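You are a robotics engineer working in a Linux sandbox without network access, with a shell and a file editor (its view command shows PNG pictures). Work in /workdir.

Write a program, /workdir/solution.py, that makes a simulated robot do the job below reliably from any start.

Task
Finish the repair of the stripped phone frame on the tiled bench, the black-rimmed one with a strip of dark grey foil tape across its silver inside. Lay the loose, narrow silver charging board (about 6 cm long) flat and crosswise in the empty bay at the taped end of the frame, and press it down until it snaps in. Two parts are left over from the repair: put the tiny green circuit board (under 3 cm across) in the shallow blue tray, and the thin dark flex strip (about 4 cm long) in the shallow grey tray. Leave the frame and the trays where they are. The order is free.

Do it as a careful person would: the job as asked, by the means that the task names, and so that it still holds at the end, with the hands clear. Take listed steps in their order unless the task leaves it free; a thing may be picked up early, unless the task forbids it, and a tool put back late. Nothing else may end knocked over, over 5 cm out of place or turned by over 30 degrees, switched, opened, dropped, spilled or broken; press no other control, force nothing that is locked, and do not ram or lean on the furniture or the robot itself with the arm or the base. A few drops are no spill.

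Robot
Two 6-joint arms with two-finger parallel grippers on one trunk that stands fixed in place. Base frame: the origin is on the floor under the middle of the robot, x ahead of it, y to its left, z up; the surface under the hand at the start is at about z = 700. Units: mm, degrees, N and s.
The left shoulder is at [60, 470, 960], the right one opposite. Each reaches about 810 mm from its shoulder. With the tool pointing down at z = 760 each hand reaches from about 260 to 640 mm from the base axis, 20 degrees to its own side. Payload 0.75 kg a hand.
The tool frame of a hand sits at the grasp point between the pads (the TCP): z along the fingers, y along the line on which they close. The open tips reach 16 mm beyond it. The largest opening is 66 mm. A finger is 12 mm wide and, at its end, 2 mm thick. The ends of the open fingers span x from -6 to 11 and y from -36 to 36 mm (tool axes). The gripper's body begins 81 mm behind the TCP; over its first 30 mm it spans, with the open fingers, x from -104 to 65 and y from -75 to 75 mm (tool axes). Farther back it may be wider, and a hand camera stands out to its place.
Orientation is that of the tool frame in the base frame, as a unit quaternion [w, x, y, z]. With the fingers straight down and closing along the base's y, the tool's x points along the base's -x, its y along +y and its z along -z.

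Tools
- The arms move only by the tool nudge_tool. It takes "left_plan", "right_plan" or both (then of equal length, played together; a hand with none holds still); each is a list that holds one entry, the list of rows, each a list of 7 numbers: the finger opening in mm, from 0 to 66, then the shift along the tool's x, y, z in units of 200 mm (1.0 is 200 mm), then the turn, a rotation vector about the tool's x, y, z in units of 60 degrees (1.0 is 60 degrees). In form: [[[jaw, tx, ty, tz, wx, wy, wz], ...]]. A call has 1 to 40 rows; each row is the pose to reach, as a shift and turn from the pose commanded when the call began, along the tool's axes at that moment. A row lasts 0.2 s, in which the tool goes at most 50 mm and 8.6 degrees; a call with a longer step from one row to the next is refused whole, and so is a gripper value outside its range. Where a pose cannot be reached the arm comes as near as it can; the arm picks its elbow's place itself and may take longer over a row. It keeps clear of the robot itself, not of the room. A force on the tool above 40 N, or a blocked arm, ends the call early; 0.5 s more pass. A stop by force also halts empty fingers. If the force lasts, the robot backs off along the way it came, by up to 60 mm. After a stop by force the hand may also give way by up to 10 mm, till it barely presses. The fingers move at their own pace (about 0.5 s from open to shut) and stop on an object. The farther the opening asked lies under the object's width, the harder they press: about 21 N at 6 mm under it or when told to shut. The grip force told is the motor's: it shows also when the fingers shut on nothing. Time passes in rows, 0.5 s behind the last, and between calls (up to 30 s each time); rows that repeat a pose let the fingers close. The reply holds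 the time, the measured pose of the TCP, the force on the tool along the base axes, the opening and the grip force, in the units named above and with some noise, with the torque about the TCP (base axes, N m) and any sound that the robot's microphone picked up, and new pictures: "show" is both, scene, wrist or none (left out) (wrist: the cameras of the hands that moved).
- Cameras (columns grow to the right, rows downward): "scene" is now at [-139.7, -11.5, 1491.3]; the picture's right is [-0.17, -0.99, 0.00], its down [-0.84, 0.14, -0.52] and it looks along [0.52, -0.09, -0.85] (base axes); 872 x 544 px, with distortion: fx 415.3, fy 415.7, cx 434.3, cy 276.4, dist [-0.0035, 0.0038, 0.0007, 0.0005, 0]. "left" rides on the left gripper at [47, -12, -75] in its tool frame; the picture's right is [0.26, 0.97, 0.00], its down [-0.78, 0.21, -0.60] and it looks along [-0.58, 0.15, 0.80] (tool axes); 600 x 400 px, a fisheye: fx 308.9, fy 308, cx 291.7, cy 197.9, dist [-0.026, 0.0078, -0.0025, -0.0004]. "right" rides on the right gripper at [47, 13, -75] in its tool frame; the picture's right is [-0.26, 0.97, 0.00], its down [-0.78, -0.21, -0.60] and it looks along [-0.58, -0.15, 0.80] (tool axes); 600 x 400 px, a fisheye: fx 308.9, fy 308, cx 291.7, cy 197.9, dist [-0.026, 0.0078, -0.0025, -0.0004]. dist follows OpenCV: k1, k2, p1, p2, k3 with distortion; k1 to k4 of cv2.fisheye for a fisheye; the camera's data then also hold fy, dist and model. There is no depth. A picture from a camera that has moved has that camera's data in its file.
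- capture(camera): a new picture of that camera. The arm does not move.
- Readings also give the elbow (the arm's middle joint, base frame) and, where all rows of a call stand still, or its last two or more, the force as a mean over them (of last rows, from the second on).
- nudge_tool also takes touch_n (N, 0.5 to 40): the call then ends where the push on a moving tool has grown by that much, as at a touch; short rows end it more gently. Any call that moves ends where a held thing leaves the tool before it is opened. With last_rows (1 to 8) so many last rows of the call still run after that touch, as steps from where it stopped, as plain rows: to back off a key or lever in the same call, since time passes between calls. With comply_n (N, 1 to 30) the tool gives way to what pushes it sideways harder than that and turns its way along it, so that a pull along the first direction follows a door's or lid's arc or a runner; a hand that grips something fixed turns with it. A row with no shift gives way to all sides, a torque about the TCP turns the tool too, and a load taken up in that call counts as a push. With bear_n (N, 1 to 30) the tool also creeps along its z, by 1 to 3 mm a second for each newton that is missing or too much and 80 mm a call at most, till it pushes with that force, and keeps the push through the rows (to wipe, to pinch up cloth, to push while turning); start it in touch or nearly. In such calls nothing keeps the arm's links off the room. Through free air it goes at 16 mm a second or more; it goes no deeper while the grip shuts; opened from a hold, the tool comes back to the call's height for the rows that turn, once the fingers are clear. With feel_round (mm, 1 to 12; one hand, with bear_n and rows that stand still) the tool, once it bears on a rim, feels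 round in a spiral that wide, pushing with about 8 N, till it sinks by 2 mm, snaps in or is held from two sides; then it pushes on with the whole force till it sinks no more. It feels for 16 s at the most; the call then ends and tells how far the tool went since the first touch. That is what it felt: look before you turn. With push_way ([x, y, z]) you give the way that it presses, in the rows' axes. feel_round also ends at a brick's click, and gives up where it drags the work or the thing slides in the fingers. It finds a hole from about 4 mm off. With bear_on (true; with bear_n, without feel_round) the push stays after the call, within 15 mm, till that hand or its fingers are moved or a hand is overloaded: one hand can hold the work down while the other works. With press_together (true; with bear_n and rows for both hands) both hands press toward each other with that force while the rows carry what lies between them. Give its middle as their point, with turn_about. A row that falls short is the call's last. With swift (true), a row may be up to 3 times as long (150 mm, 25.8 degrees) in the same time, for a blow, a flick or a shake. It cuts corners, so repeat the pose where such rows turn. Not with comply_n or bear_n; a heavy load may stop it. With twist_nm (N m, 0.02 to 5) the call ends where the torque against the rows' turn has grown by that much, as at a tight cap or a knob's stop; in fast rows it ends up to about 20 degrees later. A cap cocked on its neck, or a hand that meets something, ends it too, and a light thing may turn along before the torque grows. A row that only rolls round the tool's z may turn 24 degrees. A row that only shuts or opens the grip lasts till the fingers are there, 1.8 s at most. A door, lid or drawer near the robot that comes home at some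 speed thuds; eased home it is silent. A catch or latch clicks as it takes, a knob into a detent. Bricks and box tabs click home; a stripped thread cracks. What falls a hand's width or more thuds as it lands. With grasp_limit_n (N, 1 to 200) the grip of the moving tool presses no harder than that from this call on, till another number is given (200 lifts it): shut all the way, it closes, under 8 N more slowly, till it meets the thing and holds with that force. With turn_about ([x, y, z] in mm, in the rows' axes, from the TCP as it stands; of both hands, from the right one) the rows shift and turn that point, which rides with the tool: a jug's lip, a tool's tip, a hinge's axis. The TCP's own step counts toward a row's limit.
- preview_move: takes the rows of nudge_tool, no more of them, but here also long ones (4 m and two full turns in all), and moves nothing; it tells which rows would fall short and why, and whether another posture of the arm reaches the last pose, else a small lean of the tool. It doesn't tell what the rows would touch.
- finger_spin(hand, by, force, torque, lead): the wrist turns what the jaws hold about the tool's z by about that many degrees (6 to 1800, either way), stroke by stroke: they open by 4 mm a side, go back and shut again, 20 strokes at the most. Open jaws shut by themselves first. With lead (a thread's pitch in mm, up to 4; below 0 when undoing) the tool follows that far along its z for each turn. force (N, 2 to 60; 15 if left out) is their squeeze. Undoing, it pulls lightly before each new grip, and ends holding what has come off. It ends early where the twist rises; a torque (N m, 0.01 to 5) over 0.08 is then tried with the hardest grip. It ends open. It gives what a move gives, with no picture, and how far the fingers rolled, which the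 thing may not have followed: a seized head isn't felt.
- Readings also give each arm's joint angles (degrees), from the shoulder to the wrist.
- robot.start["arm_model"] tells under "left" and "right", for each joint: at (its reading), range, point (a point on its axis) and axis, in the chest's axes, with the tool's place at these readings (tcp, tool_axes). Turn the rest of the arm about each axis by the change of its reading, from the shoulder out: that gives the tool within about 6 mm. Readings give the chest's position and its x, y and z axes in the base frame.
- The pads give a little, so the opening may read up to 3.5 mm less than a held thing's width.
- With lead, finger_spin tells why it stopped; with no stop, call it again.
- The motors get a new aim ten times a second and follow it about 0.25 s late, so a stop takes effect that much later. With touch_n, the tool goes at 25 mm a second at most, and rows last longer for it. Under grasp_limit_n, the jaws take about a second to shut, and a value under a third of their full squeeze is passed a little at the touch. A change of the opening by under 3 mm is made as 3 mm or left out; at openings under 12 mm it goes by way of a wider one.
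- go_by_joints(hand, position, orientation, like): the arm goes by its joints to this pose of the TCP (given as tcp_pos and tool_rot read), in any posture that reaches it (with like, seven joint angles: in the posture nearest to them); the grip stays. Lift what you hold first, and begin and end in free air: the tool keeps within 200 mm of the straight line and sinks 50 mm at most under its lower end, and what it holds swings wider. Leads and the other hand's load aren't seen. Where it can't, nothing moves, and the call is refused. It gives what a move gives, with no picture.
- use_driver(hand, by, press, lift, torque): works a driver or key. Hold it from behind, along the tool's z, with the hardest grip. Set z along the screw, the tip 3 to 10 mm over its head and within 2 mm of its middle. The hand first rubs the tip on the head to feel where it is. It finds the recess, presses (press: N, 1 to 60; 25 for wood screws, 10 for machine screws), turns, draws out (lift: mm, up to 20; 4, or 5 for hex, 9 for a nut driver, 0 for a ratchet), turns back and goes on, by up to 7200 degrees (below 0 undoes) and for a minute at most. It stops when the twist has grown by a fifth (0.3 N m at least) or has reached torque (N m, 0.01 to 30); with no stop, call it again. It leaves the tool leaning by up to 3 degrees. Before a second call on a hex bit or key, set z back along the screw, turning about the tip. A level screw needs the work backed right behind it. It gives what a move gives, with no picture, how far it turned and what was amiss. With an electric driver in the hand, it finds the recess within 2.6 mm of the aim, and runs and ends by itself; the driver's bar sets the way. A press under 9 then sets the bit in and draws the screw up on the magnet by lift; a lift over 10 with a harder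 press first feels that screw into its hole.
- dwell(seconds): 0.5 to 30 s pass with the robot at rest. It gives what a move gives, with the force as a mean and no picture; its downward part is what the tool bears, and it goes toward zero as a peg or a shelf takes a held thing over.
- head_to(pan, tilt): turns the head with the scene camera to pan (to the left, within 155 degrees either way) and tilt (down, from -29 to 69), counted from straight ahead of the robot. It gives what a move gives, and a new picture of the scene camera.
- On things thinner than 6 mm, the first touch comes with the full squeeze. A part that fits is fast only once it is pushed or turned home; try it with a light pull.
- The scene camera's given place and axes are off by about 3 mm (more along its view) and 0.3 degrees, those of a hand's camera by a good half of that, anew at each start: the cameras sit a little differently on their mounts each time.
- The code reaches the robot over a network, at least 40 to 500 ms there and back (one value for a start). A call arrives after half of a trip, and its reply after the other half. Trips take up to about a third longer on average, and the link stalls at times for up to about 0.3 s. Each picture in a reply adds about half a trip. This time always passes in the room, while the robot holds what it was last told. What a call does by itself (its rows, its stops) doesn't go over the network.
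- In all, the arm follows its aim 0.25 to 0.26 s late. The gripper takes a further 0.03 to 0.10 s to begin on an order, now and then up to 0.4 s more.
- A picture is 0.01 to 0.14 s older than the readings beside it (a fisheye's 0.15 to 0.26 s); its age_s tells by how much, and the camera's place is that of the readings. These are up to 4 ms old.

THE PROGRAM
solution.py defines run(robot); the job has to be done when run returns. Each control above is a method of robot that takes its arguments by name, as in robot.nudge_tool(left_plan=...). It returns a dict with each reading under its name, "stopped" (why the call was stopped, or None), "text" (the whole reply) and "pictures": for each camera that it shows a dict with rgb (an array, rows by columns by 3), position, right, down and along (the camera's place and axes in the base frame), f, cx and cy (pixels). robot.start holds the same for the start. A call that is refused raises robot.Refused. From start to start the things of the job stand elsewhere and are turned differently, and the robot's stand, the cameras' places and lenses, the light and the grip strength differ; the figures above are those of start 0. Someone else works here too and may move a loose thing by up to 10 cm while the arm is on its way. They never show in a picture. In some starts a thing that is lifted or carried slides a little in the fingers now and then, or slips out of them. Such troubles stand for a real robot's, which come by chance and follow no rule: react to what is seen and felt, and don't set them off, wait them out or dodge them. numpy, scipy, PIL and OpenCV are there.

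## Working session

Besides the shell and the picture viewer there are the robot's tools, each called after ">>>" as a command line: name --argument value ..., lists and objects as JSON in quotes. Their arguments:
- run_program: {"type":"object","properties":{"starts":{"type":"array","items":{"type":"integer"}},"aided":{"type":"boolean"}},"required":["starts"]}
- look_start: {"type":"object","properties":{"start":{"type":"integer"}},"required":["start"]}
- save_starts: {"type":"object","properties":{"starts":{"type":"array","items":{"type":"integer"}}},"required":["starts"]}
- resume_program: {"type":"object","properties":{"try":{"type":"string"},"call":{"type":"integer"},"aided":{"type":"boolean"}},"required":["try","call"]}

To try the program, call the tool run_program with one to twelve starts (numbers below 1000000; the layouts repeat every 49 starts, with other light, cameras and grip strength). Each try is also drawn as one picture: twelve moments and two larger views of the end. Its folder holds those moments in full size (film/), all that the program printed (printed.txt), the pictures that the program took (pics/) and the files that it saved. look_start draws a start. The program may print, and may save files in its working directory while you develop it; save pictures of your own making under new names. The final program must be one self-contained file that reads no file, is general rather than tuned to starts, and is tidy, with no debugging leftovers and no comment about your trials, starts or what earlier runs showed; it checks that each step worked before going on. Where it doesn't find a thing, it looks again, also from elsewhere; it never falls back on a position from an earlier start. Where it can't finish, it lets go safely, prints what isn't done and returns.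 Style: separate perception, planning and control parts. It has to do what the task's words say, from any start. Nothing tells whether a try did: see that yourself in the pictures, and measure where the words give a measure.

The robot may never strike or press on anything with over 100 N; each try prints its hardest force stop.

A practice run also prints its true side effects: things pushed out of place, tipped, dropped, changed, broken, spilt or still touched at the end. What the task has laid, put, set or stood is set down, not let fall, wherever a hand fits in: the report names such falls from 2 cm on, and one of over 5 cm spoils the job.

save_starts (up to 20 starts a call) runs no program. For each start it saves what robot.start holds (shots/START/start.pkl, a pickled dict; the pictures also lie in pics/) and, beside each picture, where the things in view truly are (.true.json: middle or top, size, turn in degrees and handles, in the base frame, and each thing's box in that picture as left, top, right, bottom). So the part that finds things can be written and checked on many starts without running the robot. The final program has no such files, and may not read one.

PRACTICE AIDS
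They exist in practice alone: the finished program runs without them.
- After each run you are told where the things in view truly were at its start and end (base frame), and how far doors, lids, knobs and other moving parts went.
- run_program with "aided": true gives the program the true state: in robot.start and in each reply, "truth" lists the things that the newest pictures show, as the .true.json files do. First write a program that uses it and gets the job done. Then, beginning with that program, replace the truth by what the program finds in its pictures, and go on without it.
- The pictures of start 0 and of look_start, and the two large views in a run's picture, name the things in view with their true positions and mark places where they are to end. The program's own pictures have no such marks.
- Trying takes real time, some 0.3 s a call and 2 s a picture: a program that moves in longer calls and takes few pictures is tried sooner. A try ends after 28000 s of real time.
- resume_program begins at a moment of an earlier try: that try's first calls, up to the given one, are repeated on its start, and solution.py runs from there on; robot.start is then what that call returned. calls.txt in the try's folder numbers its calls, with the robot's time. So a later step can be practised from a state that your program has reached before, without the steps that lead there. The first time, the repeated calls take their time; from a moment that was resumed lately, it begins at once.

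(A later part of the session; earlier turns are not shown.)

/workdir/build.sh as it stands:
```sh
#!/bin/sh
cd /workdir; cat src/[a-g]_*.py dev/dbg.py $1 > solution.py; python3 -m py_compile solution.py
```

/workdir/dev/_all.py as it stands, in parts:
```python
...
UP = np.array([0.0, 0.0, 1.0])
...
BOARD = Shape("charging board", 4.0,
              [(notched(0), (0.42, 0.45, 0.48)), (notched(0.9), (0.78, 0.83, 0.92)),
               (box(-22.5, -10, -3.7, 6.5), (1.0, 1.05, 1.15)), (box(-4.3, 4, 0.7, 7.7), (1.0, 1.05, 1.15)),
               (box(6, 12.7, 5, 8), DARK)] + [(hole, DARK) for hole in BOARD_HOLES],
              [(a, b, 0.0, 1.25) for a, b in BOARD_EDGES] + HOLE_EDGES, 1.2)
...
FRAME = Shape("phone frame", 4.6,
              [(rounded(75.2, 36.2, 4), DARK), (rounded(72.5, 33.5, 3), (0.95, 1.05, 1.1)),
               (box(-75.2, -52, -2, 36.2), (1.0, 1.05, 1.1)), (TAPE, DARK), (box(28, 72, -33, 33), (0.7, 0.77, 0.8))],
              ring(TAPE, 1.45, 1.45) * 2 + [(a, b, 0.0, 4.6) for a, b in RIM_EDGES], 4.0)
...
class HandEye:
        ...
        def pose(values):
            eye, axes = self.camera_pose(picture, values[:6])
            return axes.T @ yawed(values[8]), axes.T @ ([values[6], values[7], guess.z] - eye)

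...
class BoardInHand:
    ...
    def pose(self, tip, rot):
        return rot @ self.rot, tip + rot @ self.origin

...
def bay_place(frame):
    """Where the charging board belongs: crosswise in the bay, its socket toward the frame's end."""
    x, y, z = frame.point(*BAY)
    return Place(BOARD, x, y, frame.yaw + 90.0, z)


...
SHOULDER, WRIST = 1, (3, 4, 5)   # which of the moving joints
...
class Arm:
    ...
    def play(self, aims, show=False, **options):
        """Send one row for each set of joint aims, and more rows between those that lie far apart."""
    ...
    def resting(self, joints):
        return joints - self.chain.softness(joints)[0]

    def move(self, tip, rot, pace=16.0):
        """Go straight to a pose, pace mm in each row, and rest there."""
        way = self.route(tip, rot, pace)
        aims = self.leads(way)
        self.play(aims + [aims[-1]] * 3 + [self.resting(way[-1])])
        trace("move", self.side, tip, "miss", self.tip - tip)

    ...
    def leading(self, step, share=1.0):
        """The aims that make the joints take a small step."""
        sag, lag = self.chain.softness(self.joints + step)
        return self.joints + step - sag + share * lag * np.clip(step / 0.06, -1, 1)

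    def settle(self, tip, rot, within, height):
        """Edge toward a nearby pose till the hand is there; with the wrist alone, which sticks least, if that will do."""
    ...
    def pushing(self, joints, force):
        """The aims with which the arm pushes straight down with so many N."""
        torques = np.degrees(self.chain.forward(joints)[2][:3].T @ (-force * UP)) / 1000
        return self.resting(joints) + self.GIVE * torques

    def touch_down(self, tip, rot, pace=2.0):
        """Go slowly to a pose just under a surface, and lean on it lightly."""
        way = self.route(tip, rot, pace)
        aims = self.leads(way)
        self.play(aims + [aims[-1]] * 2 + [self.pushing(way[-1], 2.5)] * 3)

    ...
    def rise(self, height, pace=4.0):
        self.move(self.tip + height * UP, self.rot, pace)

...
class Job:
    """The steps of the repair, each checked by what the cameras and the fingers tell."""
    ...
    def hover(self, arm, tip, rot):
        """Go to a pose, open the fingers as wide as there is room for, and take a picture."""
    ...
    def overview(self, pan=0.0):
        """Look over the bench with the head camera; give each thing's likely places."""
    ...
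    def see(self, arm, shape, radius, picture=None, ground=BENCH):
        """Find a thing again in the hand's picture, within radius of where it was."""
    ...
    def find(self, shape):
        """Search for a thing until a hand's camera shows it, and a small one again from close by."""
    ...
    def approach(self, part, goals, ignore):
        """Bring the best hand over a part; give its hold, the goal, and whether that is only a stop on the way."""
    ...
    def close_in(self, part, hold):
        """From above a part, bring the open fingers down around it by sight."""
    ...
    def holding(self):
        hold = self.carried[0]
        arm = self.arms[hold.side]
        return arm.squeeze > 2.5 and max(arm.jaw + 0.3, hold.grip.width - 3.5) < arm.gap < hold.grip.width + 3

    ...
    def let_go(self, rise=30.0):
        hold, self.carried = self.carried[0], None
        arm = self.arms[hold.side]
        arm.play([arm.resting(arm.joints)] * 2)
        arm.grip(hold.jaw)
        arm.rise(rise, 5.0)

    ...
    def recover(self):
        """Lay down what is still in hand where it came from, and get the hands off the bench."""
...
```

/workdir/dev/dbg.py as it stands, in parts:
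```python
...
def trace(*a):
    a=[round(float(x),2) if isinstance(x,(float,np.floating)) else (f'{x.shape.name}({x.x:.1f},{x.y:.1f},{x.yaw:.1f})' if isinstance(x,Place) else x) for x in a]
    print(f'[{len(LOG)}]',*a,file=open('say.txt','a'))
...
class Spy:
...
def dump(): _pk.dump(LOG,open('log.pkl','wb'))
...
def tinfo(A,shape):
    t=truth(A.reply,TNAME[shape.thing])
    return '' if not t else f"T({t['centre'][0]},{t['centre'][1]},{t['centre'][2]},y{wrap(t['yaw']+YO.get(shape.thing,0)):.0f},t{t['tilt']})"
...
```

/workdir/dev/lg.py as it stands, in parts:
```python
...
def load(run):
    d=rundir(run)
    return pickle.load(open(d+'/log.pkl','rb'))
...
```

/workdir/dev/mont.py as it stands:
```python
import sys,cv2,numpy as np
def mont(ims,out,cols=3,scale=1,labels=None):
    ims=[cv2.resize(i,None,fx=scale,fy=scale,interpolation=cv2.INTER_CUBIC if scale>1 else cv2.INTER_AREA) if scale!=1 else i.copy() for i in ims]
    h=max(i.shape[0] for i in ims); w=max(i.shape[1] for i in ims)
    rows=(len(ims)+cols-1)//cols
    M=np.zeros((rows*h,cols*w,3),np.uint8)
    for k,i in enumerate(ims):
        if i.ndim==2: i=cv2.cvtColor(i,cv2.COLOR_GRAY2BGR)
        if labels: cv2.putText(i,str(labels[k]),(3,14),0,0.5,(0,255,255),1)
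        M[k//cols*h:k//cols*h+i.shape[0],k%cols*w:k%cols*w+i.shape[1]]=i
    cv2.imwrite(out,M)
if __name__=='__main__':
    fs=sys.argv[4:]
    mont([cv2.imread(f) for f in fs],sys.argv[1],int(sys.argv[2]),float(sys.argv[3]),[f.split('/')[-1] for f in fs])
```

```bash
cd /workdir; cat dev/dbg.py dev/main.py dev/e16.py dev/e18.py dev/e20.py dev/say.sh; cat dev/calls.py dev/S.py dev/lg.py dev/rp.py
```

```text
import pickle as _pk
np.set_printoptions(precision=2, suppress=True, linewidth=200)
LOG=[]
def trace(*a):
    a=[round(float(x),2) if isinstance(x,(float,np.floating)) else (f'{x.shape.name}({x.x:.1f},{x.y:.1f},{x.yaw:.1f})' if isinstance(x,Place) else x) for x in a]
    print(f'[{len(LOG)}]',*a,file=open('say.txt','a'))
def truth(r,name):
    for t in r.get('truth',[]):
        if t['name']==name: return t
class Spy:
    def __init__(s,robot): s._r=robot; s.start=robot.start; s.Refused=robot.Refused; LOG.append(('start',None,robot.start))
    def __getattr__(s,n):
        f=getattr(s._r,n)
        def g(**kw):
            r=f(**kw); LOG.append((n,kw,r))
            if r.get('stopped'): trace('STOPPED',r['stopped'])
            extra=[l for l in r.get('text','').split('\n') if 'sound' in l or 'click' in l or 'heard' in l]
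            if extra: trace('SOUND',extra)
            return r
        return g
def dump(): _pk.dump(LOG,open('log.pkl','wb'))
def tr(A):
    t=truth(A.reply,'charging board'); f=truth(A.reply,'stripped phone frame')
    c=[(x['name'][:4],x['now']) for x in A.reply.get('truth',[]) if 'catch' in x['name']]
    if not(t and f): return c
    d=(np.array(t['centre'])-f['centre'])@yawed(f['yaw'])
    return f"T {d[0]+62.5:.1f} {d[1]:.1f} z{t['foot_top_z']} yaw{wrap(t['yaw']-f['yaw'],180)} tilt{t['tilt']} {c}"
TNAME={STRIP:'black flex strip',GREEN:'small circuit board',BOARD:'charging board',FRAME:'stripped phone frame',BLUE_TRAY:'blue board tray',GREY_TRAY:'grey scrap tray'}
YO={STRIP:-22,GREEN:-6,BOARD:90}
def tinfo(A,shape):
    t=truth(A.reply,TNAME[shape.thing])
    return '' if not t else f"T({t['centre'][0]},{t['centre'][1]},{t['centre'][2]},y{wrap(t['yaw']+YO.get(shape.thing,0)):.0f},t{t['tilt']})"
def terr(A,p):
    t=truth(A.reply,TNAME[p.shape.thing])
    if not t: return ''
    return f"err({p.x-t['centre'][0]:.1f},{p.y-t['centre'][1]:.1f},{wrap(p.yaw-t['yaw']-YO.get(p.shape.thing,0)):.0f})"+('' if p.shape is p.shape.thing else ' VARIANT')
def run(robot):
    robot=Spy(robot)
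    try: work(robot)
    finally: dump()
def run(robot):
    robot=Spy(robot)
    try:
        job=Job(robot); job.overview()
        globals()['ATTEMPTS']=3
        for part,tray in ((STRIP,GREY_TRAY),(GREEN,BLUE_TRAY)):
            print(part.name, job.carry_out(lambda: job.sort(part,tray),part,tray))
        job.recover()
        for arm in job.arms.values(): job.park(arm)
    finally: dump()
def run(robot):
    robot=Spy(robot)
    try:
        job=Job(robot); job.overview()
        globals()['ATTEMPTS']=2
        print(job.carry_out(job.fit_board,BOARD,FRAME))
        job.recover()
        for arm in job.arms.values(): job.park(arm)
    finally: dump()
def run(robot):
    robot=Spy(robot)
    try:
        b=truth(robot.start,'stripped phone frame')['centre']
        key={500:(2.0,0.0),425:(-2.0,0.0),403:(0.0,0.0),446:(1.5,2.0)}.get(int(b[0]),(0.0,0.0))
        globals()['OFFSET']=key; trace('OFFSET',key)
        job=Job(robot); job.overview()
        globals()['ATTEMPTS']=3
        print(job.carry_out(job.fit_board,BOARD,FRAME))
        job.recover()
        for arm in job.arms.values(): job.park(arm)
    finally: dump()
#!/bin/sh
# say.sh RUN_START [grep -v pattern]
d=$(python3 -c "import glob;a='$1'.split('_');print(sorted(glob.glob(f'/workdir/runs/{int(a[0]):03d}_'+(f'start{a[1]}' if len(a)>1 else '*')))[0])")
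grep -v "${2:-survey\|likeness\|\] move\|locate\|settled\|creep\|\] edge\|\] down}" $d/say.txt | sed -e 's/np.float64(\([^)]*\))/\1/g' -e 's/\([0-9]\.[0-9]\)[0-9]\{3,\}/\1/g' -e "s/Hold(side='\(.\)[a-z]*', grip=Grip(x=[^,]*, y=[^,]*, z=[^,]*, yaw=\([^,]*\), width=\([^,]*\),[^)]*)/\1 g\2 w\3/" -e 's/  */ /g' | cut -c1-170
from S import *
L=load(sys.argv[1]); side=sys.argv[2]
for i in range(int(sys.argv[3]),int(sys.argv[4])):
    n,kw,r=L[i]; rows=(kw or {}).get(side+'_plan',[[]])[0]
    t=[x for x in r.get('truth',[]) if x['name']==(sys.argv[5] if len(sys.argv)>5 else 'black flex strip')]
    print(i+1,n[:5],len(rows),rows[-1][0] if rows else '',r[side+'_tcp_pos'],'F',r[side+'_force'],'g',r[side+'_finger_gap'],r[side+'_finger_force'],t and (t[0]['centre'],t[0]['yaw'],t[0]['tilt']),r.get('heard'),(r.get('stopped') or '')[:50])
# offline access to the sources
import sys,glob,pickle
sys.path.insert(0,'/workdir/dev')
import types
_m=types.ModuleType('sol'); sys.modules['sol']=_m
_src=''.join(open(f).read() for f in sorted(glob.glob('/workdir/src/[a-z]_*.py')))
exec(compile(_src,'/workdir/dev/_all.py','exec'),_m.__dict__); open('/workdir/dev/_all.py','w').write(_src)
_m.trace=lambda *a:None
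from sol import *
from lg import load,rundir,pics
from mont import mont
np.set_printoptions(precision=2,suppress=True,linewidth=220)
def truth(r,name):
    for t in r.get('truth',[]):
        if t['name']==name: return t
def draw(pic,place,col=(0,0,255),im=None,s=1):
    if im is None: im=cv2.resize(pic.rgb[:,:,::-1],None,fx=s,fy=s,interpolation=cv2.INTER_CUBIC)
    pts,_=place.shape.edges(place.local(pic.eye))
    px=pic.pixels(pts@yawed(place.yaw).T+place.origin)
    for p,ok in zip(px,pic.shows(px)):
        cv2.circle(im,tuple((((p+0.5)*s-0.5)*16).astype(int)),12,col if ok else (128,128,128),-1,cv2.LINE_AA,4)
    return im
import json
TN={'black flex strip':STRIP,'small circuit board':GREEN,'charging board':BOARD,'stripped phone frame':FRAME,'blue board tray':BLUE_TRAY,'grey scrap tray':GREY_TRAY}
YOFF={'black flex strip':-22,'small circuit board':-6,'charging board':90}
def shot(s):
    T={}
    for f in glob.glob(f'/workdir/shots/{s}/pics/*.true.json'):
        d=json.load(open(f)); d=d if isinstance(d,list) else d.get('things',d)
        for t in d: T[t['name']]=t
    return pickle.load(open(f'/workdir/shots/{s}/start.pkl','rb')),T
import pickle,sys,cv2,numpy as np,glob
sys.path.insert(0,'/workdir/dev')
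from mont import mont
def rundir(run):
    a=str(run).split('_')
    return sorted(glob.glob(f'/workdir/runs/{int(a[0]):03d}_'+(f'start{a[1]}' if len(a)>1 else '*')))[0]
def load(run):
    d=rundir(run)
    return pickle.load(open(d+'/log.pkl','rb'))
def pics(run):
    out=[]
    for tag,side,r in load(run):
        for c,p in r.get('pictures',{}).items(): out.append((tag,c,p,r))
    return out
if __name__=='__main__':
    P=pics(sys.argv[1]); idx=[int(a) for a in sys.argv[4:]] or range(len(P))
    mont([P[i][2]['rgb'][:,:,::-1] for i in idx],'/workdir/pics/a.png',int(sys.argv[2]),float(sys.argv[3]),[f'{i} {P[i][0]}' for i in idx])
# replay a logged run through the current sources (only valid while the calls stay the same)
from S import *
import S
class End(BaseException): pass
class Fake:
    class Refused(Exception): pass
    def __init__(s,run): s.L=load(run); s.start=s.L[0][2]; s.i=0
    def __getattr__(s,n):
        def g(**kw):
            s.i+=1
            if s.i>=len(s.L) or s.L[s.i][0]!=n: raise End(s.i,n)
            return s.L[s.i][2]
        return g
for n in ('tr','tinfo','terr'): setattr(S._m,n,lambda *a:'')
if __name__=='__main__':
    R=Fake(sys.argv[1]); keep=HandEye.keep
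    def k2(self,picture,fit):
        keep(self,picture,fit)
        print(R.i+1,self.side,'err',self.error,'sd',np.sqrt(np.diag(self.covariance))[2:],'m %.2f'%fit.matched,end=' ')
        self.last=picture
        print()
    HandEye.keep=k2
    loc=HandEye.locate
    def l2(self,picture,known,radius,free,ground=BENCH):
        p=loc(self,picture,known,radius,free,ground)
        if p is not None and len(p.shape.spots):
            C=self.covariance; self.covariance=np.diag(np.square([1,1,8,8,8,1.])); q,f=self.fit(picture,p,(3,2,1.5,1.5)); self.covariance=C
            print('      free',p.shape.name[:6],f.values[2:5],'sd',np.sqrt(np.diag(f.covariance))[2:5],'m %.2f'%f.matched)
        return p
    HandEye.locate=l2
    try:
        job=Job(R); job.overview(); job.carry_out(job.fit_board,BOARD,FRAME)
    except End as e: print('end',e)
```

```bash
cd /workdir; dev/say.sh 35_7 | head -70; echo; dev/say.sh 35_0 | head -40
```

```text
[1] OFFSET (0.0, 0.0)
[6] inspect [82.39 26.98 -1.5 ] -58.35
[6] PLAN 2.69 False l g90.0 w8.2, flip=0.0, lean=-5) charging board(351.7,-0.3,418.4)
[9] saw charging board(370.7,76.5,2.9) err(0.7,-3.5,3)
[11] saw charging board(370.0,77.9,3.2) err(0.0,-2.1,3)
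[13] saw charging board(369.7,77.6,3.1) err(-0.3,-2.4,3)
[18] saw charging board(369.5,77.8,3.1) err(-0.5,-2.2,3)
[20] grip 7.7 16.3 T(371.0,80.0,702.0,y0,t0)
[21] grip 7.7 16.0 T(371.0,80.0,713.0,y0,t1)
[22] track (array([ 0.16, 0.86, -0.54, 0.31, 0.5 , 0.1 ]), 0.7, 0.7)
[26] grip 7.7 16.3 T(353.0,0.0,726.0,y55,t1)
[26] track (array([ 0.05, 0.08, -0.61, 0.27, 0.26, -0.02]), 0.7, 0.7)
[26] saw phone frame(339.0,3.8,149.6) err(-64.0,39.8,-176)
[26] over bay [ -2.83 -48.53 22.19] 178.91 T 0.9 1.9 z[723.0, 728.0] yaw-1.0 tilt1 []
[26] TROUBLE Trouble("a pose is out of the arm's reach")
[29] grip 7.7 15.4 T(370.0,80.0,718.0,y0,t1)
[30] set down [ 1.95 -1.79 -0.83] [-4.06 5.15 5.59] T(372.0,79.0,702.0,y0,t0)
[39] found charging board(370.7,81.0,2.9) ['err(0.7,2.0,3)', 'err(0.7,1.0,3)']
[39] inspect [-82.53 -74.22 -1.5 ] 123.26
[39] PLAN 7.28 False l g90.0 w8.2, flip=180.0, lean=-15) charging board(393.0,-27.7,239.6)
[42] saw charging board(371.0,80.2,3.1) err(1.0,1.2,3)
[44] saw charging board(370.0,79.2,3.2) err(-0.0,0.2,3)
[46] saw charging board(369.7,78.8,3.3) err(-0.3,-0.2,3)
[51] saw charging board(369.7,78.7,3.4) err(-0.3,-0.3,3)
[53] grip 2.5 0.1 T(371.0,79.0,702.0,y0,t0)
[53] TROUBLE Trouble('the fingers do not hold the charging board')
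[61] found charging board(371.2,81.2,2.6) ['err(0.2,2.2,3)', 'err(1.2,1.2,3)']
[61] inspect [-83.02 -73.87 -1.5 ] 122.95
[61] PLAN 7.33 False l g90.0 w8.2, flip=0.0, lean=15) charging board(393.0,-27.7,239.6)
[63] saw charging board(371.5,77.7,3.6) err(0.5,-1.3,4)
[66] saw charging board(370.6,77.5,3.8) err(-0.4,-1.5,4)
[68] saw charging board(370.3,77.5,3.8) err(-0.7,-1.5,4)
[74] saw charging board(370.4,77.4,3.7) err(-0.6,-1.6,4)
[76] grip 7.6 16.5 T(371.0,79.0,702.0,y0,t0)
[77] grip 7.6 16.8 T(370.0,80.0,711.0,y0,t0)
[78] track (array([ 0.24, 0.65, -0.05, -1.12, 0.23, 0.28]), 0.8, 0.7)
[81] grip 7.6 17.1 T(396.0,-27.0,729.0,y-124,t0)
[81] track (array([-0.18, -0.26, 0.16, -2.91, -0.87, -0.84]), 0.8, 0.7)
[81] saw phone frame(402.0,-36.1,329.4) err(-1.0,-0.1,3)
[81] over bay [ 3.12 -51.67 25.42] 179.24 T 51.7 3.5 z[727.0, 731.0] yaw0.0 tilt0 [('far ', -0.0), ('near', -0.0)]
[84] grip 7.6 16.8 T(354.0,-4.0,716.0,y75,t5)
[84] track (array([-1.9 , 0.13, 0.03, -0.18, 0.22, 0.76]), 0.8, 0.8)
[84] saw phone frame(403.4,-34.4,328.9) err(0.4,1.6,3)
[84] over bay [ 0.65 -3.79 12.57] 19.01 T 4.0 -0.9 z[712.0, 721.0] yaw19.0 tilt5 [('far ', -0.0)]
[86] STOPPED stopped in row 7 (left hand): the held thing left the tool; the commanded pose is now the measured one
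[87] TROUBLE Trouble('the left arm was stopped: stopped in row 7 (left hand): the held thing left the tool; the commanded pose is now the measured one')

[1] OFFSET (2.0, 0.0)
[6] inspect [ 76.1 -33.5 -1.5] -90.0
[6] PLAN 10.43 False l g90.0 w8.2, flip=0.0, lean=-10) charging board(426.5,5.9,90.0)
[9] saw charging board(472.4,78.9,8.0) err(2.4,-1.1,8)
[12] saw charging board(473.2,78.3,7.9) err(3.2,-1.7,8)
[14] saw charging board(472.8,78.5,7.8) err(2.8,-1.5,8)
[20] saw charging board(472.9,78.8,7.9) err(2.9,-1.2,8)
[22] grip 7.8 13.6 T(471.0,80.0,702.0,y0,t0)
[23] STOPPED stopped in row 4 (left hand): the held thing left the tool; the commanded pose is now the measured one
[24] TROUBLE Trouble('the left arm was stopped: stopped in row 4 (left hand): the held thing left the tool; the commanded pose is now the measured one')
[33] found charging board(472.0,80.9,6.3) ['err(2.0,0.9,6)', 'err(2.0,0.9,6)']
[33] inspect [ 74.97 -45.54 -1.5 ] -83.72
[33] PLAN 8.65 False l g90.0 w8.2, flip=180.0, lean=15) charging board(426.5,5.9,90.0)
[36] saw charging board(475.0,82.1,7.1) err(5.0,2.1,7)
[39] saw charging board(475.3,81.6,7.3) err(5.3,1.6,7)
[41] saw charging board(474.9,81.8,7.3) err(4.9,1.8,7)
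[43] grip 7.8 10.5 T(471.0,80.0,702.0,y0,t0)
[44] grip 7.8 9.6 T(470.0,81.0,713.0,y0,t0)
[45] track (array([ 0.15, -0.36, -0.46, 0.78, -1.16, 0.7 ]), 0.4, 0.7)
[48] grip 7.8 10.2 T(430.0,4.0,733.0,y83,t1)
[48] track (array([-0.81, 1.03, 0.53, -1.15, -1.77, -0.47]), 0.4, 0.7)
[48] TROUBLE Lost('the phone frame is not where it was')
[51] grip 7.8 9.6 T(471.0,80.0,717.0,y0,t0)
[52] set down [ 1.91 -2.05 -0.33] [ 2.96 -1.46 5.33] T(472.0,79.0,702.0,y0,t0)
[59] found phone frame(505.1,7.5,3.8) ['err(5.1,4.5,6)', 'err(5.1,4.5,6)']
[65] found charging board(471.7,79.7,6.3) ['err(0.7,0.7,6)', 'err(1.7,-0.3,6)']
[65] inspect [ 74.31 -34.03 -1.5 ] -87.51
[65] PLAN 11.15 False l g90.0 w8.2, flip=180.0, lean=20) charging board(442.7,3.3,93.8)
[68] saw charging board(476.8,82.4,7.2) err(5.8,3.4,7)
[71] TROUBLE Lost('the charging board is not where it was')
```

```bash
cd /workdir; cat shots/0/pics/000_scene.true.json | python3 -c "
import json,sys
d=json.load(sys.stdin)
d=d if isinstance(d,list) else d.get('things',d)
for t in d: print(json.dumps(t)[:420])
"; ls runs/035_start7 runs/035_start7/pics | head -40
```

```text
{"name": "stripped phone frame", "centre": [500.0, 3.0, 703.0], "size": [150.0, 72.0, 6.0], "yaw": -2.0, "tilt": 0, "foot_top_z": [700.0, 705.0], "box": [367, 204, 400, 255]}
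{"name": "small circuit board", "centre": [363.0, 246.0, 701.0], "size": [28.0, 24.0, 1.0], "yaw": -124.0, "tilt": 0, "foot_top_z": [700.0, 701.0], "box": [274, 287, 286, 299]}
{"name": "board tray", "top": [494.0, 214.0, 702.0], "size": [176.0, 116.0], "yaw": -76.0}
{"name": "black flex strip", "centre": [433.0, -221.0, 701.0], "size": [41.0, 20.0, 1.0], "yaw": 90.0, "tilt": 0, "foot_top_z": [700.0, 701.0], "box": [471, 237, 489, 242]}
{"name": "scrap tray", "top": [589.0, -258.0, 702.0], "size": [176.0, 116.0], "yaw": 62.0}
{"name": "charging board", "centre": [470.0, 80.0, 702.0], "size": [16.0, 62.0, 4.0], "yaw": -90.0, "tilt": 0, "foot_top_z": [700.0, 704.0], "box": [348, 233, 357, 255]}
{"name": "blue board tray", "centre": [494.0, 214.0, 712.0], "size": [190.0, 130.0, 24.0], "yaw": -76.0, "tilt": 0, "foot_top_z": [700.0, 724.0], "box": [245, 206, 339, 276]}
{"name": "foil tape tail", "centre": [463.0, 24.0, 702.0], "moves": "turns", "axis": [1.0, -0.04, 0.0], "pivot": [463.0, 16.0, 702.0], "now": 0.2, "shut_open": [0.0, 100.0], "box": [372, 240, 379, 246]}
{"name": "foil tape tail", "centre": [462.0, 8.0, 702.0], "moves": "turns", "axis": [1.0, -0.04, 0.0], "pivot": [462.0, 1.0, 702.0], "now": -0.2, "shut_open": [0.0, 100.0], "box": [379, 239, 386, 245]}
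{"name": "foil tape strip", "centre": [461.0, -11.0, 702.0], "size": [18.0, 24.0, 0.0], "yaw": -2.0, "tilt": 0, "foot_top_z": [702.0, 702.0], "box": [385, 238, 396, 244]}
{"name": "grey scrap tray", "centre": [589.0, -258.0, 712.0], "size": [190.0, 130.0, 24.0], "yaw": 62.0, "tilt": 0, "foot_top_z": [700.0, 724.0], "box": [438, 161, 522, 215]}
{"name": "empty red can", "centre": [666.0, 404.0, 768.0], "size": [54.0, 54.0, 136.0], "yaw": -132.0, "tilt": 0, "foot_top_z": [700.0, 836.0], "box": [181, 150, 230, 207]}
runs/035_start7:
calls.txt
film
film.png
log.pkl
pics
printed.txt
say.txt
solution.py

runs/035_start7/pics:
000_left.json
000_left.png
000_right.json
000_right.png
000_scene.json
000_scene.png
006_scene.json
006_scene.png
010_left.json
010_left.png
013_left.json
013_left.png
015_left.json
015_left.png
022_left.json
022_left.png
028_left.json
028_left.png
035_left.json
035_left.png
050_left.json
050_left.png
054_left.json
054_left.png
058_left.json
058_left.png
061_left.json
061_left.png
063_left.json
```

```bash
cd /workdir/dev; python3 calls.py 35_7 left 44 55 "charging board"; python3 calls.py 35_7 left 13 21 "charging board"; python3 calls.py 35_0 left 15 25 "charging board"; python3 -c "
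from S import *
L=load('35_7')
ims=[];tags=[]
for i,(n,kw,r) in enumerate(L):
    if i in (17,21,45,50):
        for c,p in r.get('pictures',{}).items(): ims.append(p['rgb'][:,:,::-1]); tags.append(str(i))
mont(ims,'/workdir/pics/a.png',2,1.3,tags)
"
```

```text
45 nudge 9 17.2 [371.6, 75.7, 726.7] F [-2.7, 5.0, -0.1] g 17.3 0.1 ([370.0, 79.0, 702.0], -90.0, 0) None 
46 nudge 1 17.2 [371.7, 75.4, 726.7] F [2.3, -2.8, -0.5] g 17.3 0.1 ([370.0, 79.0, 702.0], -90.0, 0) None 
47 nudge 7 17.2 [371.2, 74.2, 726.2] F [-3.4, 4.0, -1.2] g 17.3 0.1 ([370.0, 79.0, 702.0], -90.0, 0) None 
48 nudge 7 17.2 [370.2, 75.3, 725.3] F [-1.4, 4.4, -0.3] g 17.3 0.1 ([370.0, 79.0, 702.0], -90.0, 0) None 
49 nudge 7 17.2 [370.1, 75.3, 725.8] F [-4.8, 4.8, -1.2] g 17.3 0.0 ([370.0, 79.0, 702.0], -90.0, 0) None 
50 nudge 7 17.2 [370.6, 75.1, 725.1] F [-2.2, 2.9, -1.0] g 17.3 0.1 ([370.0, 79.0, 702.0], -90.0, 0) None 
51 nudge 1 17.2 [370.6, 75.2, 725.1] F [4.1, -7.4, -2.1] g 17.3 0.1 ([370.0, 79.0, 702.0], -90.0, 0) None 
52 nudge 10 17.2 [370.7, 74.7, 720.3] F [-4.8, 7.9, 3.2] g 17.3 0.2 ([370.0, 79.0, 702.0], -90.0, 0) None 
53 nudge 4 2.1999999999999993 [370.7, 74.3, 720.8] F [-9.5, 12.6, 4.4] g 2.5 0.1 ([371.0, 79.0, 702.0], -90.0, 0) None 
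54 nudge 2 2.1999999999999993 [371.2, 73.9, 721.0] F [1.4, -2.2, -3.3] g 2.5 0.1 ([371.0, 79.0, 702.0], -90.0, 0) None 
55 nudge 4 17.2 [371.1, 74.1, 721.0] F [6.2, -9.3, -3.2] g 17.6 0.0 ([371.0, 79.0, 702.0], -90.0, 0) None 
14 nudge 7 17.2 [370.3, 85.8, 725.9] F [-8.3, 9.0, 1.2] g 16.9 0.0 ([370.0, 80.0, 702.0], -90.0, 0) None 
15 nudge 7 17.2 [370.5, 85.5, 725.7] F [-1.9, 3.3, -0.5] g 16.9 0.0 ([370.0, 80.0, 702.0], -90.0, 0) None 
16 nudge 7 17.2 [369.0, 85.9, 724.7] F [2.7, -2.2, -1.9] g 16.9 0.1 ([370.0, 80.0, 702.0], -90.0, 0) None 
17 nudge 7 17.2 [369.2, 86.1, 724.7] F [3.6, -5.7, -1.9] g 16.9 0.0 ([370.0, 80.0, 702.0], -90.0, 0) None 
18 nudge 1 17.2 [369.2, 86.1, 724.8] F [3.7, -4.7, -3.5] g 16.9 0.0 ([370.0, 80.0, 702.0], -90.0, 0) None 
19 nudge 10 17.2 [369.6, 85.6, 719.4] F [-3.7, 2.6, 2.9] g 16.9 0.2 ([370.0, 80.0, 702.0], -90.0, 0) None 
20 nudge 4 2.1999999999999993 [370.0, 86.0, 719.4] F [0.7, -0.5, 3.0] g 7.7 16.3 ([371.0, 80.0, 702.0], -90.0, 0) None 
21 nudge 9 2.1999999999999993 [370.6, 86.0, 730.2] F [4.2, -4.7, -4.2] g 7.7 16.0 ([371.0, 80.0, 713.0], -90.0, 1) None 
16 nudge 7 17.2 [472.7, 89.0, 730.6] F [-5.9, 3.8, -0.3] g 17.7 0.0 ([470.0, 80.0, 702.0], -90.0, 0) None 
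17 nudge 7 17.2 [473.2, 88.9, 731.5] F [-12.7, 10.3, 1.1] g 17.7 0.1 ([470.0, 80.0, 702.0], -90.0, 0) None 
18 nudge 7 17.2 [471.2, 90.2, 727.0] F [6.1, -5.2, -4.0] g 17.7 0.0 ([470.0, 80.0, 702.0], -90.0, 0) None 
19 nudge 7 17.2 [472.1, 89.8, 727.3] F [5.0, -3.1, -2.5] g 17.7 0.2 ([470.0, 80.0, 702.0], -90.0, 0) None 
20 nudge 1 17.2 [472.1, 89.7, 727.4] F [5.0, -4.1, -2.8] g 17.7 0.1 ([470.0, 80.0, 702.0], -90.0, 0) None 
21 nudge 9 17.2 [472.5, 88.7, 723.9] F [-3.1, 2.4, 2.5] g 17.7 0.1 ([470.0, 80.0, 702.0], -90.0, 0) None 
22 nudge 4 2.1999999999999993 [472.6, 89.0, 723.7] F [0.4, -0.3, 2.0] g 7.8 13.6 ([471.0, 80.0, 702.0], -90.0, 0) None 
23 nudge 9 2.1999999999999993 [471.8, 90.6, 731.4] F [-3.2, 3.3, 1.8] g 1.2 0.1 ([470.0, 80.0, 702.0], -90.0, 0) None stopped in row 4 (left hand): the held thing left 
24 go_by 0  [471.1, 91.0, 728.8] F [1.3, -0.9, 3.7] g 1.2 0.0 ([470.0, 80.0, 702.0], -90.0, 0) None 
25 nudge 2 2.1999999999999993 [470.8, 91.3, 728.1] F [-5.3, 3.2, -2.2] g 1.2 0.0 ([470.0, 80.0, 702.0], -90.0, 0) None 
```

View /workdir/pics/a.png

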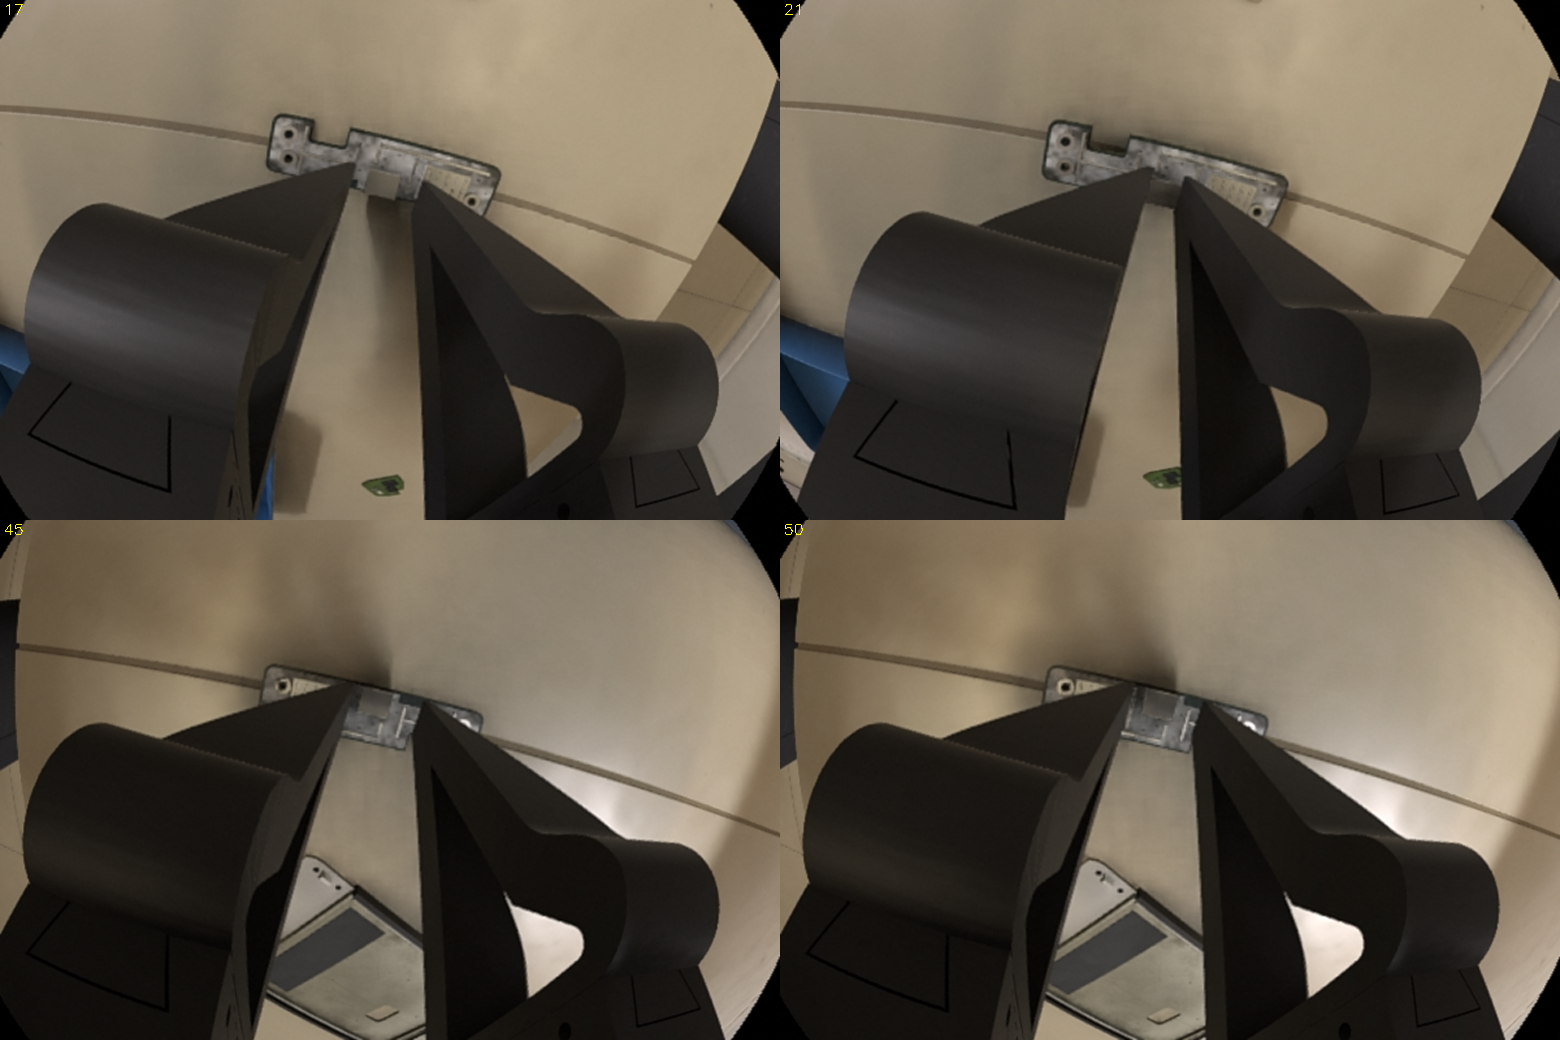

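```bash
cd /workdir; for d in runs/029* runs/03*; do echo $d; grep -a "PLAN\|\] down\|\] grip\|STOPPED" $d/say.txt | awk '/PLAN/{p=$0} /\] down/{print p; print; n=2; next} n>0{print; n--}' | sed -e "s/Hold(side='\(.\)[a-z]*', grip=Grip(x=[^,]*, y=[^,]*, z=[^,]*, yaw=\([^,]*\), width=\([^,]*\),[^)]*)/\1 g\2/" -e 's/charging board.*//' -e 's/stopped in row.*//' | tr '\n' ' ' | sed -e 's/\[[0-9]*\] PLAN/\n PLAN/g' -e 's/  */ /g'; echo; done | cut -c1-260
```

```text
runs/029_start0

runs/029_start4

runs/030_start0

 PLAN 10.43 False l g90.0, flip=0.0, lean=-10) [18] down [0.03 0.03 1.01] [ 0.01 0.14 -0.18] [-9.41 7.38 3.38] [19] grip 7.8 13.9 T(471.0,79.0,702.0,y0,t0) [20] grip 7.8 14.2 T(471.0,79.0,713.0,y0,t0) 
runs/030_start3

 PLAN 2.29 False l g90.0, flip=0.0, lean=-5) [14] down [ 1.42 -1.07 1.18] [-0.13 -0.25 0.03] [ 2.79 -1.99 6.19] [15] grip 7.5 27.6 T(371.0,179.0,702.0,y0,t0) [16] grip 7.5 27.9 T(371.0,179.0,713.0,y0,t0) 
runs/030_start4

 PLAN 3.33 False l g90.0, flip=0.0, lean=-10) [19] down [ 1.47 -1.32 1. ] [-0.38 -0.31 -0.05] [ 3.47 -2.88 1.53] [20] grip 7.6 18.3 T(421.0,130.0,702.0,y0,t0) [21] grip 7.6 17.8 T(421.0,130.0,714.0,y0,t0) 
runs/031_start4

runs/032_start0

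 PLAN 13.65 False l g90.0, flip=0.0, lean=-10) [21] down [ 0.74 -1.3 0.78] [-0.23 -0.17 -0.13] [ 6.37 -5.38 2.02] [22] grip 7.7 18.1 T(471.0,80.0,702.0,y0,t0) [23] grip 7.7 18.0 T(470.0,81.0,713.0,y0,t0) 
runs/032_start3

 PLAN 2.29 False l g90.0, flip=0.0, lean=-5) [18] down [ 0.77 -0.64 1.03] [-0.03 -0.09 -0.28] [0.69 0.72 5.36] [19] grip 7.5 29.9 T(371.0,179.0,702.0,y0,t0) [20] grip 7.5 30.0 T(370.0,180.0,713.0,y0,t0) 
runs/032_start7

 PLAN 2.69 False l g90.0, flip=0.0, lean=-5) [14] down [ 0.44 -0.24 1.13] [-0.27 -0.18 -0.14] [-6.99 8.82 3.85] [15] grip 7.7 16.8 T(370.0,80.0,702.0,y0,t0) [16] STOPPED 
runs/033_start4

runs/034_start4

runs/035_start0

 PLAN 10.43 False l g90.0, flip=0.0, lean=-10) [21] down [ 0.37 -1.24 0.94] [-0.16 -0.06 0.07] [-2.6 2.64 2.76] [22] grip 7.8 13.6 T(471.0,80.0,702.0,y0,t0) [23] STOPPED 
 PLAN 8.65 False l g90.0, flip=180.0, lean=15) [42] down [ 0.59 -0.33 0.47] [-0.3 -0.18 -0.12] [ 3.44 -1.81 2.8 ] [43] grip 7.8 10.5 T(471.0,80.0,702.0,y0,t0) [44] grip 7.8 9.6 T(470.0,81.0,713.0,y0,t0) 
runs/035_start3

 PLAN 2.29 False l g90.0, flip=0.0, lean=-5) [14] down [ 0.98 -0.44 0.96] [0.11 0.11 0.16] [-1.05 1.23 5.83] [15] grip 7.5 30.0 T(372.0,178.0,702.0,y0,t0) [16] grip 7.5 30.4 T(372.0,179.0,713.0,y0,t0) 
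 PLAN 2.28 False l g90.0, flip=0.0, lean=-5) [57] down [ 0.35 -0.62 1.85] [-0.01 -0.12 0.14] [-0.9 1.51 5.95] [58] grip 2.2 0.2 T(364.0,39.0,706.0,y73,t5) 
 PLAN 2.4 False l g90.0, flip=180.0, lean=5) 
 PLAN 2.4 False l g90.0, flip=180.0, lean=5) [78] down [ 0.64 -1.04 2.18] [-0.25 -0.15 -0.1 ] [ 0.66 -1.75 5.82] [79] grip 2.2 2.6 T(366.0,39.0,706.0,y73,t4) 
runs/035_start4

 PLAN 3.33 False l g90.0, flip=0.0, lean=-10) [14] down [ 0.52 -0.78 0.72] [-0.16 0.05 -0.22] [-0.93 0.55 5.11] [15] grip 7.6 18.0 T(421.0,129.0,702.0,y0,t0) [16] grip 7.6 17.8 T(422.0,129.0,713.0,y0,t1) 
runs/035_start7

 PLAN 2.69 False l g90.0, flip=0.0, lean=-5) [19] down [ 0.16 -1.05 1. ] [-0.29 0.08 0.02] [-4.29 4.28 3.23] [20] grip 7.7 16.3 T(371.0,80.0,702.0,y0,t0) [21] grip 7.7 16.0 T(371.0,80.0,713.0,y0,t1) 
 PLAN 7.28 False l g90.0, flip=180.0, lean=-15) [52] down [ 0.59 -0.44 1.16] [-0.14 -0.06 0.16] [-6.71 9.98 2.88] [53] grip 2.5 0.1 T(371.0,79.0,702.0,y0,t0) 
 PLAN 7.33 False l g90.0, flip=0.0, lean=15) 
 PLAN 7.33 False l g90.0, flip=0.0, lean=15) [75] down [ 0.65 -0.37 0.38] [-0.25 -0.08 0.13] [ 0.85 -1.56 0.96] [76] grip 7.6 16.5 T(371.0,79.0,702.0,y0,t0) [77] grip 7.6 16.8 T(370.0,80.0,711.0,y0,t0) 
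```

```bash
cd /workdir; cat > dev/e21.py <<'EOF'
def run(robot):
    robot=Spy(robot)
    try:
        job=Job(robot); job.overview()
        hold,goal,relay=job.approach(BOARD,[(0.0,bay_place(job.world.places[FRAME]))],(FRAME,))
        arm=job.arms[hold.side]
        tip,rot=hold.pose(job.world.places[BOARD])
        job.see(arm,BOARD,12,job.hover(arm,tip+16*UP,rot))
        # heights felt: bench beside, plate at several gaps, socket top
        place=job.world.places[BOARD]
        for name,(x,y,z),jaw in (('bench',(0,-22,0),17.2),('plate17',(0,4,1.3),17.2),('plate12',(0,4,1.3),12.5),('socket',(0,4,4),0.0),('middle',(0,-5,1.3),0.0),('bench0',(0,-22,0),0.0)):
            h=replace(hold,grip=replace(hold.grip,x=x,y=y,z=z)); tip,rot=h.pose(place)
            arm.jaw=jaw; arm.move(tip+8*UP,rot,4.0); arm.settle(tip+6*UP,rot,0.6,1.5); arm.touch_down(tip-1.5*UP,rot)
            z0=arm.tip[2]-tip[2]+z; arm.play([arm.pushing(arm.joints,8.0)]*4); z1=arm.tip[2]-tip[2]+z
            trace('FELT',name,z0,z1,arm.force[2],tinfo(arm,BOARD))
            arm.rise(10.0)
        for name,lift,push,jaw,limit in (('A',0,0,2.2,None),('A',0.7,0,2.2,None),('A',1.3,0,2.2,None),('B',0.7,0,5.2,None),('B',1.3,0,5.2,None),
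                                    ('C',0.7,0,0.0,7),('C',1.3,0,0.0,7),('D',0.7,0,0.0,14),('D',1.3,0,0.0,14),('E',0,8,2.2,200)):
            try:
                tip,rot=hold.pose(job.world.places[BOARD])
                job.see(arm,BOARD,40,job.hover(arm,tip+16*UP,rot))
                job.close_in(BOARD,hold); z0=arm.tip[2]; tip,rot=hold.pose(job.world.places[BOARD]); d=z0-tip[2]
                if lift:
                    step,_=arm.chain.step(arm.joints,np.r_[0,0,lift,0,0,0],(SHOULDER,*WRIST))
                    arm.play([arm.leading(step,0.9)]*5+[arm.resting(arm.joints+step)])
                if push: arm.play([arm.pushing(arm.joints,push)]*3)
                z1=arm.tip[2]; t0=tinfo(arm,BOARD)
                arm.jaw=jaw; arm.play([arm.aim]*6,**({'grasp_limit_n':limit} if limit else {}))
                z2=arm.tip[2]; g=(arm.gap,arm.squeeze); t1=tinfo(arm,BOARD)
                job.carried=(hold,job.world.places[BOARD]); out='ok'
                try: arm.rise(12.0,3.0)
                except Trouble as e: out='LEFT'
                trace('PINCH',name,lift,'d',d,'h',z1-z0,z2-z0,g,out,arm.gap,t0,t1,tinfo(arm,BOARD))
                if job.holding():
                    arm.touch_down(tip-2*UP,rot,3.0)
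                job.let_go(14.0)
            except Trouble as e:
                trace('TROUBLE',repr(e)); job.recover(); job.find(BOARD)
    finally: dump()
EOF
./build.sh dev/e21.py
```

```text
(no output)
```

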